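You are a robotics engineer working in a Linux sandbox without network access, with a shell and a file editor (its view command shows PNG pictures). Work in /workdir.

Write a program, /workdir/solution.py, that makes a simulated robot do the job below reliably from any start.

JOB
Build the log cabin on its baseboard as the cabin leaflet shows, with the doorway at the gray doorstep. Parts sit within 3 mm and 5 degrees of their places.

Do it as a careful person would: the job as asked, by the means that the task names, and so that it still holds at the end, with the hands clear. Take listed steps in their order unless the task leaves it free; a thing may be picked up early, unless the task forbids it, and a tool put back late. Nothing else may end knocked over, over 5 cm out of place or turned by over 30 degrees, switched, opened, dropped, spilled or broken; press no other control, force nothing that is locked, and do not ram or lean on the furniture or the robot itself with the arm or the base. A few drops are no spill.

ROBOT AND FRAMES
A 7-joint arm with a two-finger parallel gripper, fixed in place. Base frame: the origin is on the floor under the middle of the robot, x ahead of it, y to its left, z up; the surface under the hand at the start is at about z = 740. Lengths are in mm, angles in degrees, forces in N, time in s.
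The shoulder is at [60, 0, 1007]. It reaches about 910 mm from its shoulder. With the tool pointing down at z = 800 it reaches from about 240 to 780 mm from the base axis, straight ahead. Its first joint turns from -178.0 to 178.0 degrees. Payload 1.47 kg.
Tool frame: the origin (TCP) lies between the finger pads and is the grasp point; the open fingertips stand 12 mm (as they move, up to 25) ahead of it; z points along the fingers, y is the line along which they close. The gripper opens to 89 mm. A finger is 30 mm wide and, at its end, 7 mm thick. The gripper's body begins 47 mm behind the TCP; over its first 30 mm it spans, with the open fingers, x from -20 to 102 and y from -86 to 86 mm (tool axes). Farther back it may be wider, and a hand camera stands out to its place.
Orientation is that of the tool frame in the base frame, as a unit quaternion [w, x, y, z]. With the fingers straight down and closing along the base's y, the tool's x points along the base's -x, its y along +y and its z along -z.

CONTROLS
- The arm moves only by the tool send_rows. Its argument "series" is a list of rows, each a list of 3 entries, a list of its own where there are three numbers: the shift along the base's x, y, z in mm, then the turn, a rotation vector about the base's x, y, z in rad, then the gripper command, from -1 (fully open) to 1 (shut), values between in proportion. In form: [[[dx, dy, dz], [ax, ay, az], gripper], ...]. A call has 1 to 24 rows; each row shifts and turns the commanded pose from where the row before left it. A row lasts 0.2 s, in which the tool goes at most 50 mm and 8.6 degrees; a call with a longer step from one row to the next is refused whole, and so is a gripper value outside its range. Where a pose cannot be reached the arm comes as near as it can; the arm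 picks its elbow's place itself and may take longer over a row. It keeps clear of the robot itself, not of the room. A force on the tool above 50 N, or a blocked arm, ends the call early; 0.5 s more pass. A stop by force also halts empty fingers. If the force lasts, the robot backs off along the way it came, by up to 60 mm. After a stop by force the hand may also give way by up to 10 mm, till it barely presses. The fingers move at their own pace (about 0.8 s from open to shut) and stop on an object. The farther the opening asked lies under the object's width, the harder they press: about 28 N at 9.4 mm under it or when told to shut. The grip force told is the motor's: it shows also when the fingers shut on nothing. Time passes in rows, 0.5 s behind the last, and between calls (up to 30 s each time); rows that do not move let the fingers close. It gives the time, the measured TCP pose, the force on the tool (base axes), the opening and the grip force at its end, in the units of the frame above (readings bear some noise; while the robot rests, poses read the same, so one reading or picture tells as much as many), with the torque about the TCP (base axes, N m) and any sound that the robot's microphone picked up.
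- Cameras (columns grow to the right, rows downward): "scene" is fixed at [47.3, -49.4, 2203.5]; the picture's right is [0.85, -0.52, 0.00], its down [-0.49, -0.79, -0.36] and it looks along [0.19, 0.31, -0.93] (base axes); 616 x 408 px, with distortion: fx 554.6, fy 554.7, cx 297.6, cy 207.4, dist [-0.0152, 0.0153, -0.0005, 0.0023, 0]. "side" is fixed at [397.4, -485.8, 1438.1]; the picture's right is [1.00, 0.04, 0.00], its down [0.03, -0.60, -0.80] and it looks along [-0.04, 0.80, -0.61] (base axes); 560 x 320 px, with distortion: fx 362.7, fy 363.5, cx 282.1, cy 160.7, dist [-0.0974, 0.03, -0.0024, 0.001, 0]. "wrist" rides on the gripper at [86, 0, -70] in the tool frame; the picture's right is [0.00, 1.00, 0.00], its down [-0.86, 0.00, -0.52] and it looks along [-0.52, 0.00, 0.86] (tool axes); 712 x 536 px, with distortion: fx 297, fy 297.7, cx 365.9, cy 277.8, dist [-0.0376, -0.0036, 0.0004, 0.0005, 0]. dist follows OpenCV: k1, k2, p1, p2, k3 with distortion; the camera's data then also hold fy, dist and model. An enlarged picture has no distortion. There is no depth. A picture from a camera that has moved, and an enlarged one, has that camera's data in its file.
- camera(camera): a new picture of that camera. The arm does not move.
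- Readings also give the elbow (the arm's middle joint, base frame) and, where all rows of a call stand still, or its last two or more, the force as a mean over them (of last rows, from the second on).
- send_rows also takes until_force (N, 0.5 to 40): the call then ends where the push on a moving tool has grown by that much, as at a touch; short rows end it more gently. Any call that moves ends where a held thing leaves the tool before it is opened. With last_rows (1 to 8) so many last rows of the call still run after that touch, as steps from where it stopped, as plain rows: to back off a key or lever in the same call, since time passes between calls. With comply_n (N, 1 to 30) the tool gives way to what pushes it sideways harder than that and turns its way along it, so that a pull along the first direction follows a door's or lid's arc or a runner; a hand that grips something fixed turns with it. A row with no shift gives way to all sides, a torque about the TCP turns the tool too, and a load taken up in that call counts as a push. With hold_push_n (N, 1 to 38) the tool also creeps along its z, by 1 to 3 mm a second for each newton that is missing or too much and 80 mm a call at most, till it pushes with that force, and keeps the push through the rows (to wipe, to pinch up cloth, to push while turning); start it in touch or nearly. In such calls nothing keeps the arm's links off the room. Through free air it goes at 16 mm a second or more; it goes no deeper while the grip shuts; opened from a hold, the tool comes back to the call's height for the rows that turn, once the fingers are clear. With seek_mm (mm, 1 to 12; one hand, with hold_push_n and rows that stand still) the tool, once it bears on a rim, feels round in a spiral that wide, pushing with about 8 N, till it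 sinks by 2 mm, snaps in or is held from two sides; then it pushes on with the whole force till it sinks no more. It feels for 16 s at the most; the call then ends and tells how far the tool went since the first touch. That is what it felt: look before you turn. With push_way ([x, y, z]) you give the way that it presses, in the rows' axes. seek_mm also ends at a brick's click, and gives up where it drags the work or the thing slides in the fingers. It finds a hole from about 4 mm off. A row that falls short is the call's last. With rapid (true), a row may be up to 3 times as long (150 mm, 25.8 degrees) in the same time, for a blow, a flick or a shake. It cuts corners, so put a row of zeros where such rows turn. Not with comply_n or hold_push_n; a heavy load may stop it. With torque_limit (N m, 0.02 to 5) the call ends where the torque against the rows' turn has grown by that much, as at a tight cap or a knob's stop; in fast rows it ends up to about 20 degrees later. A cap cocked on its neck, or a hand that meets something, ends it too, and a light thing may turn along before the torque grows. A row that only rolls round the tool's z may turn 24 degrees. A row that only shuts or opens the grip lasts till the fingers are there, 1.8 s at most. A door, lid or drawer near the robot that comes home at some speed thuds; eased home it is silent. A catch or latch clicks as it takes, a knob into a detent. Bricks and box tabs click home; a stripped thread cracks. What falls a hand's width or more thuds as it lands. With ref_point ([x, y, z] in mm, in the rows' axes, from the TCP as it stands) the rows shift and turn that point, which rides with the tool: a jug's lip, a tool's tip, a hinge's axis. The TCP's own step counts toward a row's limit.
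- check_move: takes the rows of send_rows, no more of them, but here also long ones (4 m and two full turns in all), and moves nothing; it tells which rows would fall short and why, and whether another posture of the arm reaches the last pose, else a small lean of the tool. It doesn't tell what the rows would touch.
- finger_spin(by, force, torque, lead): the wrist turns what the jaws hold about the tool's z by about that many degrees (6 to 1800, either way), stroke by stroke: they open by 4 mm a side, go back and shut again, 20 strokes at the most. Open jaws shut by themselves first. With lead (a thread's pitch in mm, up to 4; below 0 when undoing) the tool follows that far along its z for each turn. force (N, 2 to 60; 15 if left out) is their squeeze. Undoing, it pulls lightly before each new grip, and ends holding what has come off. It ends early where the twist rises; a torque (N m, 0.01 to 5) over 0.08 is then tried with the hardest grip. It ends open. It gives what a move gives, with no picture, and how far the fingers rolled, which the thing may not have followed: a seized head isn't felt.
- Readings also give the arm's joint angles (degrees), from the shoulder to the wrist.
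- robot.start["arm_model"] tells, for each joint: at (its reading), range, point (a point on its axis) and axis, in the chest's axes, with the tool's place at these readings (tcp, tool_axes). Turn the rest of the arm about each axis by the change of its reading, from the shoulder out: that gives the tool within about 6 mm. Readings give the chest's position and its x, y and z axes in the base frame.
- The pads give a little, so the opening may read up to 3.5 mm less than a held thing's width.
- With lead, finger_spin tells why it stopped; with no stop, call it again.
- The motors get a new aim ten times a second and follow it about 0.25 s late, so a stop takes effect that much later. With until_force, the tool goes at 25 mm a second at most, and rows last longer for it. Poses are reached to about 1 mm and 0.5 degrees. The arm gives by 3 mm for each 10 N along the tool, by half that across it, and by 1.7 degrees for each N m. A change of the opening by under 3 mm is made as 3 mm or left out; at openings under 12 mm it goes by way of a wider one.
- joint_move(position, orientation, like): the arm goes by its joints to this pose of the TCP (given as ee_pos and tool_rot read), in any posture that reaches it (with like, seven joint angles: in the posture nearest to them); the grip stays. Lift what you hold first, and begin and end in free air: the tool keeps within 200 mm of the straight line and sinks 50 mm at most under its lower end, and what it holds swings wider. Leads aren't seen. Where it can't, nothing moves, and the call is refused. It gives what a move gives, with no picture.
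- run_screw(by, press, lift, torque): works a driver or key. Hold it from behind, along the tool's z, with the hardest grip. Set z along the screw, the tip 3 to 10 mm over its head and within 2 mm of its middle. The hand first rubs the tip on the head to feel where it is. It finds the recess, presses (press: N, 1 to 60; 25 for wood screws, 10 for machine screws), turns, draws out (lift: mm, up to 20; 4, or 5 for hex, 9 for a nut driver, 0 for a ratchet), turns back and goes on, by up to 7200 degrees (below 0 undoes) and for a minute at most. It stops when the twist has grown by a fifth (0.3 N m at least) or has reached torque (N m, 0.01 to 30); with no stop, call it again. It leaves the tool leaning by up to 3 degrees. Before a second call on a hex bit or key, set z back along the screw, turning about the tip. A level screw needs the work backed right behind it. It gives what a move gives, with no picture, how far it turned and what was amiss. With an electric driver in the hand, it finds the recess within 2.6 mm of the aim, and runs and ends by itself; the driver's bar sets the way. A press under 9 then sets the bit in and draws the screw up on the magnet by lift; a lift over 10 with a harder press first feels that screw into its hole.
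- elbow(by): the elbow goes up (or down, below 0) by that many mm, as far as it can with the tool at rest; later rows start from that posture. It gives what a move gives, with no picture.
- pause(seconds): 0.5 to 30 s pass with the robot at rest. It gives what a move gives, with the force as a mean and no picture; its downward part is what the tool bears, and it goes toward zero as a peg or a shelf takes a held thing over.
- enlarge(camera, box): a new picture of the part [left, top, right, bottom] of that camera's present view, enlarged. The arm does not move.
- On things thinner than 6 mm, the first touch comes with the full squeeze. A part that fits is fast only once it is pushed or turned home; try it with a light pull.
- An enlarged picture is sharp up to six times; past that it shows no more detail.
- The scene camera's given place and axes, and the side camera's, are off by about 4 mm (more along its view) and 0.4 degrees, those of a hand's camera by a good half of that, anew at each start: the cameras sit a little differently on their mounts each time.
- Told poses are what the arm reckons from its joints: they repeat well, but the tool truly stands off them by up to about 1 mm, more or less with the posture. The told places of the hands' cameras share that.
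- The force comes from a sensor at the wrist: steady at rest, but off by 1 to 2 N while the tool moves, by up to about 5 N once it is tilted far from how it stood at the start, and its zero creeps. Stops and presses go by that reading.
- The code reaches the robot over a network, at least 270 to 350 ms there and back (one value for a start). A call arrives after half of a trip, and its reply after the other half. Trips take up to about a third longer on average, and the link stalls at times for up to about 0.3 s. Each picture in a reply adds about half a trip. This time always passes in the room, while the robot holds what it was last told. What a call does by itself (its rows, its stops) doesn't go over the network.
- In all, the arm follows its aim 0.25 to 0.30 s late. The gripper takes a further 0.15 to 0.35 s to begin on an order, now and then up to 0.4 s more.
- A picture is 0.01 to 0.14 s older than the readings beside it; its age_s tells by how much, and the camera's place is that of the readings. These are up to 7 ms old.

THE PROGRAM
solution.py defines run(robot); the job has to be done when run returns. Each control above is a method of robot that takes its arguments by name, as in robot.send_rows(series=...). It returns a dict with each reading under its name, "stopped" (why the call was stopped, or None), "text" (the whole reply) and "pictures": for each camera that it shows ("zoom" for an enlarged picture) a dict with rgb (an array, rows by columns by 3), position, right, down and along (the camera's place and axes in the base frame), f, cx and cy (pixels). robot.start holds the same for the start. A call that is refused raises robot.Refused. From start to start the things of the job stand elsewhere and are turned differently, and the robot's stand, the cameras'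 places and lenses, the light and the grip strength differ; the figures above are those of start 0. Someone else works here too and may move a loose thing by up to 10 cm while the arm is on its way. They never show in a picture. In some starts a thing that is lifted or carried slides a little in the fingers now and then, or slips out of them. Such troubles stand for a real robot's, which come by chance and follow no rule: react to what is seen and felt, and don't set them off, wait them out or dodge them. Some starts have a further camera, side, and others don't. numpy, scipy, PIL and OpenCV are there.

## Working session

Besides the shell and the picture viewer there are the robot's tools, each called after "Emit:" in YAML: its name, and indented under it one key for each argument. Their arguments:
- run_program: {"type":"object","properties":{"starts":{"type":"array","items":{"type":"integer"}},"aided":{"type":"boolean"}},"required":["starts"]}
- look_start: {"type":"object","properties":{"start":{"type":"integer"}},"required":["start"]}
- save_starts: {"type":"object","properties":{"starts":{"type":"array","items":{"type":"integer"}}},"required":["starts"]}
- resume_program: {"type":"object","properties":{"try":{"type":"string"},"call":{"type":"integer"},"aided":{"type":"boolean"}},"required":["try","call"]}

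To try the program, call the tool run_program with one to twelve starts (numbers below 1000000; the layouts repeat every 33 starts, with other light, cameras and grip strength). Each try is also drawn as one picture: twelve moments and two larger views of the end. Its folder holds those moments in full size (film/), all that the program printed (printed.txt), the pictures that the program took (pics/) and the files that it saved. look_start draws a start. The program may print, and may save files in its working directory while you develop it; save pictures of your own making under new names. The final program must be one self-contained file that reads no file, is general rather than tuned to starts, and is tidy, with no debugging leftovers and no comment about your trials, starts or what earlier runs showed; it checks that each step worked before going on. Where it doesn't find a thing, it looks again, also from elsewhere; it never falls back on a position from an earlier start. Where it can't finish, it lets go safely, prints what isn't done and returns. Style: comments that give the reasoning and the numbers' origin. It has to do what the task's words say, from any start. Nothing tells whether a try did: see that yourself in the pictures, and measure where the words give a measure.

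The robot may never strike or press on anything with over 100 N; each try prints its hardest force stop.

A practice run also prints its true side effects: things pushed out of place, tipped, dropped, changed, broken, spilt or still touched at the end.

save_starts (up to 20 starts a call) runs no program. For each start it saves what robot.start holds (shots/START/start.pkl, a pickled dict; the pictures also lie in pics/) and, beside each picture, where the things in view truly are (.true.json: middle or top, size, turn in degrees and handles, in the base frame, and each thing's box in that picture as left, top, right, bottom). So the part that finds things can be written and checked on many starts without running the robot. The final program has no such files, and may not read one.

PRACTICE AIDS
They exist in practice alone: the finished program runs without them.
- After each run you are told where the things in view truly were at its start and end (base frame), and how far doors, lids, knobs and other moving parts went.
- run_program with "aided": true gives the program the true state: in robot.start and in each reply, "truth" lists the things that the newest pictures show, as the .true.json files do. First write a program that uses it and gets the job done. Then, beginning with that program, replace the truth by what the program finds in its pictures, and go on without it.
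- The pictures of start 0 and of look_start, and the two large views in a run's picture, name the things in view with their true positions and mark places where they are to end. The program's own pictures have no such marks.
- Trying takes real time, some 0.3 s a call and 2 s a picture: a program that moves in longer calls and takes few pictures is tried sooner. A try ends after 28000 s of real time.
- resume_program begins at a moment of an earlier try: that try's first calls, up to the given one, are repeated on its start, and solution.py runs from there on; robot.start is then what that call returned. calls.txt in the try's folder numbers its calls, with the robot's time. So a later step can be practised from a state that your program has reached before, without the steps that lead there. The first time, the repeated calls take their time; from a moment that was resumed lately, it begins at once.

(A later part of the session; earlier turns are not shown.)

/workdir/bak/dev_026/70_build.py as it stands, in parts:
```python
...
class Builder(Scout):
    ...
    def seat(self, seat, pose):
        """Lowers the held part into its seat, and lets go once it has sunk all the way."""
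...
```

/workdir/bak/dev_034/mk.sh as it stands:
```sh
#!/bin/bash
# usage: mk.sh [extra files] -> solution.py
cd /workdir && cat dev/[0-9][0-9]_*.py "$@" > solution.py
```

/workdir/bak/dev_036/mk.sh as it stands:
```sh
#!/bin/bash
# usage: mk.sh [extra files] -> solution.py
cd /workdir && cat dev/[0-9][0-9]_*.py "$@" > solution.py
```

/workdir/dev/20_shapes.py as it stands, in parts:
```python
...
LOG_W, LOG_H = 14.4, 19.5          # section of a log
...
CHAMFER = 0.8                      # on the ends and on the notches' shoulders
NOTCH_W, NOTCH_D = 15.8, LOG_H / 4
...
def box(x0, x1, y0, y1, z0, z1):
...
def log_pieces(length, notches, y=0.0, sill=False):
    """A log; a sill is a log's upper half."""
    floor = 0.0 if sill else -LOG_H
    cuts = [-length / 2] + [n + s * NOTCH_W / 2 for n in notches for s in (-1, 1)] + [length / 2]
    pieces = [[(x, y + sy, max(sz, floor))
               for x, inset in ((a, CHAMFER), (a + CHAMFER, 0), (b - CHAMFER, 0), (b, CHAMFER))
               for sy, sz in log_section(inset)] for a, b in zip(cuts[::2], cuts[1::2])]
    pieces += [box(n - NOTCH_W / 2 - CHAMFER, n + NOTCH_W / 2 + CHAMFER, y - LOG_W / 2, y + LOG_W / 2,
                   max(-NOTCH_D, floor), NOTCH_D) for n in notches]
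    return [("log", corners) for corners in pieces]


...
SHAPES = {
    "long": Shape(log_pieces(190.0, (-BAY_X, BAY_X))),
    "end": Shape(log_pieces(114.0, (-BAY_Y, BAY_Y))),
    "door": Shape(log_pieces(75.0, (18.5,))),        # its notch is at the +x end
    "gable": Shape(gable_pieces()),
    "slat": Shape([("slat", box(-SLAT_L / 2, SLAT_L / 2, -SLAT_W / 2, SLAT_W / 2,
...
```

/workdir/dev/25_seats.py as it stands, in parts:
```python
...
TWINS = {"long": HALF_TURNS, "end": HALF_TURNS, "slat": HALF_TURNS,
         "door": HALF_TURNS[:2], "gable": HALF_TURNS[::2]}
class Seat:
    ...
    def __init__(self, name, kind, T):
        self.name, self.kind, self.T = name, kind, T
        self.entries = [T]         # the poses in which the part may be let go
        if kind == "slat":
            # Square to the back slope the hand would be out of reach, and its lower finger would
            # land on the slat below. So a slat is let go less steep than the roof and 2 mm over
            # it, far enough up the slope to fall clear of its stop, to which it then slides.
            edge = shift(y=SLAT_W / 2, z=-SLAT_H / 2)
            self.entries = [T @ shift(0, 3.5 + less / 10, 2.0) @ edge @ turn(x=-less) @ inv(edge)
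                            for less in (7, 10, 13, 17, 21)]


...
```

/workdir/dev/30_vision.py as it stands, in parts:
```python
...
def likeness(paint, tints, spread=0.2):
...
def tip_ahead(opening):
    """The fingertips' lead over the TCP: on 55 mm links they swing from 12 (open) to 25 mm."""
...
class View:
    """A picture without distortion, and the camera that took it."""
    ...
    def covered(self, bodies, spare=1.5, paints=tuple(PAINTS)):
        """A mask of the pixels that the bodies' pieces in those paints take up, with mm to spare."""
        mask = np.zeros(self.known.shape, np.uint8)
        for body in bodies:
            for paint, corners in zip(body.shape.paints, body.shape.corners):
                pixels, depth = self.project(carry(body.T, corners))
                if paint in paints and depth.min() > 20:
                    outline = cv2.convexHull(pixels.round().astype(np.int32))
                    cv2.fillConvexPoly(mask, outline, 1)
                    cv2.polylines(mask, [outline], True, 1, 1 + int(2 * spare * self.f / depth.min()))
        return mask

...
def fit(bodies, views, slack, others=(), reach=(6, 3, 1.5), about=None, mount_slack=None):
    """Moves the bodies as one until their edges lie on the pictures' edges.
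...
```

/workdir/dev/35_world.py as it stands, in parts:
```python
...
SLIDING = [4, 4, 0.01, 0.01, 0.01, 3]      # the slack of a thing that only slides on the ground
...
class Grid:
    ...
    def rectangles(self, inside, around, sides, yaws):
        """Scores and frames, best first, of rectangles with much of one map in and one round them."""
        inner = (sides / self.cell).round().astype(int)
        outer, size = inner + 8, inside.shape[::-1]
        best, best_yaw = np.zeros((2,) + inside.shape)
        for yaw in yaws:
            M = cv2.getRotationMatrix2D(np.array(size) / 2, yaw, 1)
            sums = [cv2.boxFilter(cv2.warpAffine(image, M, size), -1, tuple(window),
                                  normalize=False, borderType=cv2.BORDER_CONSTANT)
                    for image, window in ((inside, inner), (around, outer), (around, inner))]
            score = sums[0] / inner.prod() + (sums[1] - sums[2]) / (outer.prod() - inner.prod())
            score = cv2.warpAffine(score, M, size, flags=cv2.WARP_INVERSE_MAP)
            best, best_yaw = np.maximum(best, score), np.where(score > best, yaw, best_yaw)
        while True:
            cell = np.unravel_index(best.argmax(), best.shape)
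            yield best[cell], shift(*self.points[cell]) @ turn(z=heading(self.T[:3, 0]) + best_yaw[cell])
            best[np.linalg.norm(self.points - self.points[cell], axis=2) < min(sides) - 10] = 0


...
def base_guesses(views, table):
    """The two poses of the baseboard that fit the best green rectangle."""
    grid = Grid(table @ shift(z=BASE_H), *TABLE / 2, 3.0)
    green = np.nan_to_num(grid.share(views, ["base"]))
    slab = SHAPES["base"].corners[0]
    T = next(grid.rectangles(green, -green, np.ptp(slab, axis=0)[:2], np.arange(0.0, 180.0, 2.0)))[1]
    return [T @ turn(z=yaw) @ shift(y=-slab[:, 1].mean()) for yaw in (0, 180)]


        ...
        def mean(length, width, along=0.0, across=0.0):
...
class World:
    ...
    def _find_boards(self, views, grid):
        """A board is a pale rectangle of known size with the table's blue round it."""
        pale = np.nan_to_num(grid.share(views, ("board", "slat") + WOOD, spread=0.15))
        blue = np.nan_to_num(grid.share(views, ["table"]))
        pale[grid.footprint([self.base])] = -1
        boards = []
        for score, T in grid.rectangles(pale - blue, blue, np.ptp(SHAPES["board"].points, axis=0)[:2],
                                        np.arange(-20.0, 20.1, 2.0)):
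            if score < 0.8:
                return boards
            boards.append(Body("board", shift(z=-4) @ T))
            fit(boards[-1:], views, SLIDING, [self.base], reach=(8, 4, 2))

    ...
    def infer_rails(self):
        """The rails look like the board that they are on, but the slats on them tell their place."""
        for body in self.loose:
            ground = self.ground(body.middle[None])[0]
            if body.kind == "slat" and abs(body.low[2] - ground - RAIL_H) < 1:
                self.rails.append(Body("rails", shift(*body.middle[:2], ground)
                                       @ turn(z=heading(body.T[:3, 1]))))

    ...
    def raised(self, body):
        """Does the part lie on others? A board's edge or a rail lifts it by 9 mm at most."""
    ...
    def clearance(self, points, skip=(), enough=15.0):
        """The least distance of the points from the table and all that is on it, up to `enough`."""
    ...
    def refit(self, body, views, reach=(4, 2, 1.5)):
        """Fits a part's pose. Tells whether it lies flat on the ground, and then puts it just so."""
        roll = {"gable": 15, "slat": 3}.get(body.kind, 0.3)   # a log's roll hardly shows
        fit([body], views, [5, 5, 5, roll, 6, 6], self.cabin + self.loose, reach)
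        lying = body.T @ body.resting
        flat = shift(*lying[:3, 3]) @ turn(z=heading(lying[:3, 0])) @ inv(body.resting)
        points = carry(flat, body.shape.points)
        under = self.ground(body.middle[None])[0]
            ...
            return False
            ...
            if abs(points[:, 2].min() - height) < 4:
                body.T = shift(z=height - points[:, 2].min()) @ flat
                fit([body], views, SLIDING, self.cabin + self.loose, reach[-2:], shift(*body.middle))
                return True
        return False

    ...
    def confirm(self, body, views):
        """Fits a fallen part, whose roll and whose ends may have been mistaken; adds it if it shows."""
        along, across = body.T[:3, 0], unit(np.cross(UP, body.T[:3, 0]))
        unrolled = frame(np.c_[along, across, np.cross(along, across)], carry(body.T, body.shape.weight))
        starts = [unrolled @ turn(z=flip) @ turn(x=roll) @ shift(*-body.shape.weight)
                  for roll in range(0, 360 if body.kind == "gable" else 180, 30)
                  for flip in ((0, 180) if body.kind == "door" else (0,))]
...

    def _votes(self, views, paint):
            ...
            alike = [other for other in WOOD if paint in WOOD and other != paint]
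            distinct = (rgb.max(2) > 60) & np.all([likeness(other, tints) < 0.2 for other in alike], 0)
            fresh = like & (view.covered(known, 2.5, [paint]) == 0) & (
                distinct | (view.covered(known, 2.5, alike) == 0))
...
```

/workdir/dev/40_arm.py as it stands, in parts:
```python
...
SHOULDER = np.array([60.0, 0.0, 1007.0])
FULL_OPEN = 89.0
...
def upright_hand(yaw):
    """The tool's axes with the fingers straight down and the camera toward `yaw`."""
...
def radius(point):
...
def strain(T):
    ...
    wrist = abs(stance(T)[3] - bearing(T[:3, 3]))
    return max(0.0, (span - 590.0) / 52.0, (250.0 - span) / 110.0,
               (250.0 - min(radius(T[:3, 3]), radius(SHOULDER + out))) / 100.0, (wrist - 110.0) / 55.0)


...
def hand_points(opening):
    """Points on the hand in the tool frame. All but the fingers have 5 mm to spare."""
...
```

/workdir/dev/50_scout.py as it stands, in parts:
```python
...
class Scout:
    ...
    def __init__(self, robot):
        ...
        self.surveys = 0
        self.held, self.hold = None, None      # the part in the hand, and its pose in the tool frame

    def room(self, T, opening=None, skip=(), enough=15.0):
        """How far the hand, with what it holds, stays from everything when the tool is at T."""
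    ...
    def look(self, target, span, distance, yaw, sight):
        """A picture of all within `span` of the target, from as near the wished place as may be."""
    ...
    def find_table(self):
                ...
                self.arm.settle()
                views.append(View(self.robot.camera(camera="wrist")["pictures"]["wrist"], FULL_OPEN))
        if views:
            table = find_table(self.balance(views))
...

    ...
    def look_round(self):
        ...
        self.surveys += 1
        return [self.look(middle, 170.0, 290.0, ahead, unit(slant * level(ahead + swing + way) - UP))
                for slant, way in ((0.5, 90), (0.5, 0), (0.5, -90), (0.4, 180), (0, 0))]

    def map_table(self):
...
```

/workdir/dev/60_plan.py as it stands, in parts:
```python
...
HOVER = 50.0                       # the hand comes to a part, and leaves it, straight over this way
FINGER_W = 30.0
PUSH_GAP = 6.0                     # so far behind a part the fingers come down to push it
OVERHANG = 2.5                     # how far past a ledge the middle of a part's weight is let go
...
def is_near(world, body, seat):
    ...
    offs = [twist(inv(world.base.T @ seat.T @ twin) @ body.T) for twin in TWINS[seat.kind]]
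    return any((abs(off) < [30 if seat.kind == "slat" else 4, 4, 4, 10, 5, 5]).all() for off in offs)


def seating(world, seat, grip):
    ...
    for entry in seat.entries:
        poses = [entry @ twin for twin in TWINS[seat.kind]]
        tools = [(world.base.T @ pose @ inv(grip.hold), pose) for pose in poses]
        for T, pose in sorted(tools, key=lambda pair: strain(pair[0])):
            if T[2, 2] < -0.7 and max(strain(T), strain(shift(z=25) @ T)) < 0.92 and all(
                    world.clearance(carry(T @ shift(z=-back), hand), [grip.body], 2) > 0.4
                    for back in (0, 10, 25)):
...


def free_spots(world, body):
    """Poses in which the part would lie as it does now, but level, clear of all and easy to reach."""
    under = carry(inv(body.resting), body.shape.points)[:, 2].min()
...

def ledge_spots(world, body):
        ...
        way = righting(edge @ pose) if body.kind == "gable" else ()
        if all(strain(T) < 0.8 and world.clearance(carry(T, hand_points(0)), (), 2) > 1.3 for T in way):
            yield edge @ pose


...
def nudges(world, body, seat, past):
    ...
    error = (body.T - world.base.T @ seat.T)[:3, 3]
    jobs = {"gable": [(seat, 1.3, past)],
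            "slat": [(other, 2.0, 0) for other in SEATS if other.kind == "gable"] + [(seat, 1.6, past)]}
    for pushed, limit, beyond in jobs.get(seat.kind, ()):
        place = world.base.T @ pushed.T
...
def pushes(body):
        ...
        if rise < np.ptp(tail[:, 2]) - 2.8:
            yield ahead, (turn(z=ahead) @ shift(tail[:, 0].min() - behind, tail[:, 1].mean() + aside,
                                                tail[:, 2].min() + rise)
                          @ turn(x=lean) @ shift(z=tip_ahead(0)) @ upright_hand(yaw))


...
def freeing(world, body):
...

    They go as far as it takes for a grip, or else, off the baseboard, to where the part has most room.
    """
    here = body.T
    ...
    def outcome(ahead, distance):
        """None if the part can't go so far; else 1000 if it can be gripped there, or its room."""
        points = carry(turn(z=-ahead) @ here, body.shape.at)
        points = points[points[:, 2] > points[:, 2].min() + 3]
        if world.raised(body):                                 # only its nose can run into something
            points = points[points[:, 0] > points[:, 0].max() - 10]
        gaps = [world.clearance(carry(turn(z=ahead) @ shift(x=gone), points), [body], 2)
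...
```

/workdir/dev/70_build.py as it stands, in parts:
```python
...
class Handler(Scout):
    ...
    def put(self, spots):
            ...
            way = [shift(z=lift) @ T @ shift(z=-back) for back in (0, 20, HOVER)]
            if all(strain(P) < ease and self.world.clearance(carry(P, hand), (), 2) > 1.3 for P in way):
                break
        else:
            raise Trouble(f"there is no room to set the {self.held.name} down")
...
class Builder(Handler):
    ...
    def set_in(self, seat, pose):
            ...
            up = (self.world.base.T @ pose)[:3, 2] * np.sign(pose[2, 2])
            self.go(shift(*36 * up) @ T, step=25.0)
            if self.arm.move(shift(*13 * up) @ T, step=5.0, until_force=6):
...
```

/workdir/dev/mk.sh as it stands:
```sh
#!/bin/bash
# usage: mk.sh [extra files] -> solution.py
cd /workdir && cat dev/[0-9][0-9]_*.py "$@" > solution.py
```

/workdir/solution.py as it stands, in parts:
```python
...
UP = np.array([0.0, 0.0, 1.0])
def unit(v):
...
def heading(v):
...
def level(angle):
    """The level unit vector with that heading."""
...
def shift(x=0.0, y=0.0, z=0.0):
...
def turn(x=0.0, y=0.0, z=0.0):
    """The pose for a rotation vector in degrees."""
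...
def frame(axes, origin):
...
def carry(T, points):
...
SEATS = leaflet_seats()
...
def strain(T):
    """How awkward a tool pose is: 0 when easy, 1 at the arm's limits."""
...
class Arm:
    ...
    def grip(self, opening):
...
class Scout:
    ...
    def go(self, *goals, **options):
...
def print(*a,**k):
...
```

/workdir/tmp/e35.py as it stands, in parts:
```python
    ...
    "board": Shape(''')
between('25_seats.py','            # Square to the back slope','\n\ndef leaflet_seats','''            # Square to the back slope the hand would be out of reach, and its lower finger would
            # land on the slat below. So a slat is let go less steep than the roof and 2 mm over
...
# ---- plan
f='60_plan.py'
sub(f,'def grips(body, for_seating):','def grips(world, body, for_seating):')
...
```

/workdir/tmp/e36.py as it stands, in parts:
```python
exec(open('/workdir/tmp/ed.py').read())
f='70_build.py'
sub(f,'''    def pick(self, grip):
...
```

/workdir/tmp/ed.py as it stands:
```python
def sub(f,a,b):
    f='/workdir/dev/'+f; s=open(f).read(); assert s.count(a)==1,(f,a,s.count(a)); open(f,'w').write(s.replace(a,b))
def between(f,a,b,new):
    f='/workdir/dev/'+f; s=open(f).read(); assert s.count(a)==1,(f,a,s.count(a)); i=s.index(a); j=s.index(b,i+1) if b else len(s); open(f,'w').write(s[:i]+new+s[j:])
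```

```bash
cd /workdir; python3 - <<'EOF'
exec(open('/workdir/tmp/ed.py').read())
sub('25_seats.py','for less in (7, 10, 13, 17, 21)]','for less in (7, 10, 13, 17, 21, 26, 31, 36)]')
sub('25_seats.py','''            # it, far enough up the slope to fall clear of its stop, to which it then slides.
''','''            # it, far enough up the slope to fall clear of its stop, to which it then slides.
            # The farther off the cabin stands, the less steep it has to be.
''')
sub('60_plan.py','''        poses = [entry @ twin for twin in TWINS[seat.kind]]
        tools = [(world.base.T @ pose @ inv(grip.hold), pose) for pose in poses]
        for T, pose in sorted(tools, key=lambda pair: strain(pair[0])):
            if T[2, 2] < -0.7 and max(strain(T), strain(shift(z=25) @ T)) < 0.92 and all(
''','''        over = shift(*APPROACH * (world.base.T @ entry)[:3, 2])
        poses = [entry @ twin for twin in TWINS[seat.kind]]
        tools = [(world.base.T @ pose @ inv(grip.hold), pose) for pose in poses]
        for T, pose in sorted(tools, key=lambda pair: strain(pair[0])):
            if T[2, 2] < -0.7 and max(strain(T), strain(over @ T)) < 0.95 and all(
''')
sub('60_plan.py','''FINGER_W = 30.0
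''','''APPROACH = 36.0                    # from so high a part is lowered into its seat: nearly two logs
FINGER_W = 30.0
''')
sub('70_build.py','self.go(shift(*36 * up) @ T, step=25.0)','self.go(shift(*APPROACH * up) @ T, step=25.0)')
EOF
python3 tmp/t53.py 036_start14 | cut -c1-200; dev/mk.sh; awk 'length>100{print FILENAME": "FNR": "length}' dev/[0-9]*.py; python3 - <<'EOF'
import ast,re,collections
src=open('/workdir/solution.py').read(); t=ast.parse(src)
names=[]
for n in ast.walk(t):
    if isinstance(n,(ast.FunctionDef,ast.ClassDef)): names.append(n.name)
    if isinstance(n,ast.Attribute) and isinstance(n.ctx,ast.Store): names.append(n.attr)
    if isinstance(n,ast.Name) and isinstance(n.ctx,ast.Store): names.append(n.id)
    if isinstance(n,ast.arg): names.append(n.arg)
    if isinstance(n,ast.alias): names.append(n.asname or n.name)
loads=collections.Counter([n.id for n in ast.walk(t) if isinstance(n,ast.Name) and isinstance(n.ctx,ast.Load)]+[n.attr for n in ast.walk(t) if isinstance(n,ast.Attribute) and isinstance(n.ctx,ast.Load)])
print(sorted({n for n in names if not loads[n]}))
for f in ast.walk(t):
    if isinstance(f,ast.FunctionDef):
        st={n.id for n in ast.walk(f) if isinstance(n,ast.Name) and isinstance(n.ctx,ast.Store)}|{a.arg for a in f.args.args}
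        ld={n.id for n in ast.walk(f) if isinstance(n,ast.Name) and isinstance(n.ctx,ast.Load)}
        if st-ld-{'_','self'}: print(f.name,st-ld)
print(len(src.split('\n')))
EOF
```

```text
start14 back long log of course 6 gap 69 ['r588 e0 s0.00', 'r608 e0 s0.00', 'r628 e0 s0.14', 'r648 e0 s0.52', 'r668 -', 'r688 -']
start14 front long log of course 6 gap 70 ['r588 -', 'r608 -', 'r628 -', 'r648 -', 'r668 -', 'r687 -']
start14 left gable of course 7 gap 69 ['r589 e0 s0.00', 'r608 e0 s0.00', 'r628 e0 s0.00', 'r648 e0 s0.00', 'r668 e0 s0.32', 'r688 e0 s0.69']
start14 right gable of course 7 gap 69 ['r588 e0 s0.00', 'r608 e0 s0.00', 'r628 e0 s0.00', 'r648 e0 s0.00', 'r668 e0 s0.00', 'r688 e0 s0.00']
start14 lower back roof slat gap 69 ['r589 e4 s0.41', 'r608 e5 s0.31', 'r628 e5 s0.69', 'r648 e6 s0.59', 'r668 e7 s0.49', 'r688 e7 s0.86']
start14 lower front roof slat gap 70 ['r588 e0 s0.00', 'r607 e0 s0.00', 'r627 e0 s0.00', 'r647 e0 s0.00', 'r667 e0 s0.00', 'r687 e0 s0.00']
start14 upper back roof slat gap 69 ['r588 e3 s0.32', 'r608 e4 s0.32', 'r628 e5 s0.22', 'r648 e5 s0.60', 'r668 e6 s0.49', 'r688 e7 s0.39']
start14 upper front roof slat gap 69 ['r589 e0 s0.00', 'r608 e0 s0.00', 'r628 e0 s0.00', 'r648 e0 s0.00', 'r668 e0 s0.00', 'r688 e0 s0.00']
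dev/20_shapes.py: 89: 102
dev/30_vision.py: 92: 101
dev/30_vision.py: 100: 102
dev/35_world.py: 51: 102
dev/35_world.py: 65: 105
dev/35_world.py: 93: 101
dev/35_world.py: 191: 102
dev/35_world.py: 271: 101
dev/35_world.py: 409: 101
dev/35_world.py: 421: 101
dev/35_world.py: 467: 104
dev/35_world.py: 469: 105
dev/35_world.py: 503: 103
dev/40_arm.py: 47: 103
dev/50_scout.py: 47: 101
dev/50_scout.py: 147: 101
dev/50_scout.py: 178: 101
dev/60_plan.py: 104: 101
dev/60_plan.py: 123: 102
dev/60_plan.py: 161: 104
dev/60_plan.py: 192: 104
dev/60_plan.py: 211: 101
dev/60_plan.py: 229: 103
dev/60_plan.py: 241: 101
dev/70_build.py: 72: 104
['_', 'run']
2175
```

```bash
cd /workdir; python3 - <<'EOF'
exec(open('/workdir/tmp/ed.py').read())
sub('20_shapes.py','''    pieces += [box(n - NOTCH_W / 2 - CHAMFER, n + NOTCH_W / 2 + CHAMFER, y - LOG_W / 2, y + LOG_W / 2,
                   max(-NOTCH_D, floor), NOTCH_D) for n in notches]
''','''    neck = NOTCH_W / 2 + CHAMFER
    pieces += [box(n - neck, n + neck, y - LOG_W / 2, y + LOG_W / 2, max(-NOTCH_D, floor), NOTCH_D)
               for n in notches]
''')
sub('30_vision.py','''"""A mask of the pixels that the bodies' pieces in those paints take up, with mm to spare."""''','''"""A mask of the pixels that the bodies' pieces in those paints fill, with mm to spare."""''')
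sub('30_vision.py','''                    cv2.polylines(mask, [outline], True, 1, 1 + int(2 * spare * self.f / depth.min()))
''','''                    rim = 1 + int(2 * spare * self.f / depth.min())
                    cv2.polylines(mask, [outline], True, 1, rim)
''')
sub('35_world.py','''"""Scores and frames, best first, of rectangles with much of one map in and one round them."""''','''"""Scores and frames, best first, of rectangles with one map in and another round them."""''')
sub('35_world.py','''            yield best[cell], shift(*self.points[cell]) @ turn(z=heading(self.T[:3, 0]) + best_yaw[cell])
''','''            yaw = heading(self.T[:3, 0]) + best_yaw[cell]
            yield best[cell], shift(*self.points[cell]) @ turn(z=yaw)
''')
sub('35_world.py','''    T = next(grid.rectangles(green, -green, np.ptp(slab, axis=0)[:2], np.arange(0.0, 180.0, 2.0)))[1]
''','''    _, T = next(grid.rectangles(green, -green, np.ptp(slab, axis=0)[:2], np.arange(0.0, 180, 2)))
''')
sub('35_world.py','''        for score, T in grid.rectangles(pale - blue, blue, np.ptp(SHAPES["board"].points, axis=0)[:2],
                                        np.arange(-20.0, 20.1, 2.0)):
''','''        sides = np.ptp(SHAPES["board"].points, axis=0)[:2]
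        for score, T in grid.rectangles(pale - blue, blue, sides, np.arange(-20.0, 20.1, 2.0)):
''')
sub('35_world.py','''"""The rails look like the board that they are on, but the slats on them tell their place."""''','''"""The rails look like the board under them, but the slats on them tell their place."""''')
sub('35_world.py','''"""Fits a part's pose. Tells whether it lies flat on the ground, and then puts it just so."""''','''"""Fits a part's pose. Tells whether it lies flat on the ground, and if so puts it there."""''')
sub('35_world.py','''                fit([body], views, SLIDING, self.cabin + self.loose, reach[-2:], shift(*body.middle))
''','''                fit([body], views, SLIDING, others, reach[-2:], shift(*body.middle))
''')
sub('35_world.py','''        fit([body], views, [5, 5, 5, roll, 6, 6], self.cabin + self.loose, reach)
''','''        others = self.cabin + self.loose
        fit([body], views, [5, 5, 5, roll, 6, 6], others, reach)
''')
sub('35_world.py','''"""Fits a fallen part, whose roll and whose ends may have been mistaken; adds it if it shows."""''','''"""Fits a fallen part, whose roll or ends may have been mistaken; adds it if it shows."""''')
sub('35_world.py','''        unrolled = frame(np.c_[along, across, np.cross(along, across)], carry(body.T, body.shape.weight))
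        starts = [unrolled @ turn(z=flip) @ turn(x=roll) @ shift(*-body.shape.weight)
''','''        weight = body.shape.weight
        unrolled = frame(np.c_[along, across, np.cross(along, across)], carry(body.T, weight))
        starts = [unrolled @ turn(z=flip) @ turn(x=roll) @ shift(*-weight)
''')
sub('35_world.py','''            distinct = (rgb.max(2) > 60) & np.all([likeness(other, tints) < 0.2 for other in alike], 0)
''','''            distinct = (rgb.max(2) > 60) & np.all([likeness(o, tints) < 0.2 for o in alike], axis=0)
''')
sub('40_arm.py','''    return max(0.0, (span - 590.0) / 52.0, (250.0 - span) / 110.0,
               (250.0 - min(radius(T[:3, 3]), radius(SHOULDER + out))) / 100.0, (wrist - 110.0) / 55.0)
''','''    nearest = min(radius(T[:3, 3]), radius(SHOULDER + out))
    # In turn: the arm stretched, the arm folded, the hand by the robot, the last joint at its end.
    return max(0.0, (span - 590.0) / 52.0, (250.0 - span) / 110.0, (250.0 - nearest) / 100.0,
               (wrist - 110.0) / 55.0)
''')
sub('50_scout.py','''        self.held, self.hold = None, None      # the part in the hand, and its pose in the tool frame
''','''        self.held, self.hold = None, None      # the part in the hand, and its pose in the tool's
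        self.width = 0.0                       # the opening with which it was taken
''')
sub('50_scout.py','''                views.append(View(self.robot.camera(camera="wrist")["pictures"]["wrist"], FULL_OPEN))
''','''                picture = self.robot.camera(camera="wrist")["pictures"]["wrist"]
                views.append(View(picture, FULL_OPEN))
''')
sub('50_scout.py','''        return [self.look(middle, 170.0, 290.0, ahead, unit(slant * level(ahead + swing + way) - UP))
                for slant, way in ((0.5, 90), (0.5, 0), (0.5, -90), (0.4, 180), (0, 0))]
''','''        sights = [unit(slant * level(ahead + swing + way) - UP)
                  for slant, way in ((0.5, 90), (0.5, 0), (0.5, -90), (0.4, 180), (0, 0))]
        return [self.look(middle, 170.0, 290.0, ahead, sight) for sight in sights]
''')
sub('60_plan.py','''    return any((abs(off) < [30 if seat.kind == "slat" else 4, 4, 4, 10, 5, 5]).all() for off in offs)
''','''    limits = [30 if seat.kind == "slat" else 4, 4, 4, 10, 5, 5]
    return any((abs(off) < limits).all() for off in offs)
''')
sub('60_plan.py','''"""Poses in which the part would lie as it does now, but level, clear of all and easy to reach."""''','''"""Poses in which the part would lie as now, but level, clear of all and easy to reach."""''')
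sub('60_plan.py','''        if all(strain(T) < 0.8 and world.clearance(carry(T, hand_points(0)), (), 2) > 1.3 for T in way):
''','''        if all(strain(T) < 0.8 and world.clearance(carry(T, hand_points(0)), (), 2) > 1.3
               for T in way):
''')
sub('60_plan.py','''    jobs = {"gable": [(seat, 1.3, past)],
            "slat": [(other, 2.0, 0) for other in SEATS if other.kind == "gable"] + [(seat, 1.6, past)]}
''','''    gables = [(other, 2.0, 0) for other in SEATS if other.kind == "gable"]
    jobs = {"gable": [(seat, 1.3, past)], "slat": gables + [(seat, 1.6, past)]}
''')
sub('60_plan.py','''            yield ahead, (turn(z=ahead) @ shift(tail[:, 0].min() - behind, tail[:, 1].mean() + aside,
                                                tail[:, 2].min() + rise)
                          @ turn(x=lean) @ shift(z=tip_ahead(0)) @ upright_hand(yaw))
''','''            tips = shift(tail[:, 0].min() - behind, tail[:, 1].mean() + aside,
                         tail[:, 2].min() + rise)
            yield ahead, (turn(z=ahead) @ tips @ turn(x=lean) @ shift(z=tip_ahead(0))
                          @ upright_hand(yaw))
''')
sub('60_plan.py','''    They go as far as it takes for a grip, or else, off the baseboard, to where the part has most room.
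''','''    They go as far as it takes for a grip or else, off the baseboard, to where it has most room.
''')
sub('60_plan.py','''        points = carry(turn(z=-ahead) @ here, body.shape.at)
        points = points[points[:, 2] > points[:, 2].min() + 3]
''','''        points = carry(turn(z=-ahead) @ here, body.shape.at)
        points = points[points[:, 2] > points[:, 2].min() + 3]
''')
sub('60_plan.py','''        if world.raised(body):                                 # only its nose can run into something
''','''        if world.raised(body):                 # only its nose can run into something
''')
sub('70_build.py','''            if all(strain(P) < ease and self.world.clearance(carry(P, hand), (), 2) > 1.3 for P in way):
''','''            if all(strain(P) < ease and self.world.clearance(carry(P, hand), (), 2) > 1.3
                   for P in way):
''')
EOF
awk 'length>100{print FILENAME": "FNR": "length": "$0}' dev/[0-9]*.py; dev/mk.sh; python3 -c "import solution"; grep -n -B1 -A1 "^# ------" solution.py | head -60; tail -c 50 dev/60_plan.py | od -c | tail -3
```

```text
22-
23:# ---------------------------------------------------------------- geometry
24-
--
86-
87:# ---------------------------------------------------------------- the parts
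88-# All sizes were measured in enlarged pictures of the parts. A part's x runs
--
297-
298:# ---------------------------------------------------------------- the cabin
299-
--
346-
347:# ---------------------------------------------------------------- pictures
348-
--
595-
596:# ---------------------------------------------------------------- the table and what lies on it
597-
--
1112-
1113:# ---------------------------------------------------------------- the arm
1114-
--
1289-
1290:# ---------------------------------------------------------------- getting about and looking
1291-
--
1542-
1543:# ---------------------------------------------------------------- grips and ways
1544-
--
1818-
1819:# ---------------------------------------------------------------- handling the parts
1820-
--
1942-
1943:# ---------------------------------------------------------------- building
1944-
0000040       r   e   t   u   r   n       b   e   s   t   [   1   ]  \n
0000060  \n  \n
0000062
```

```bash
cd /workdir; rm -rf bak/dev_041; cp -r dev bak/dev_041; dev/mk.sh dev/zz_debug.py
```

```text
(no output)
```

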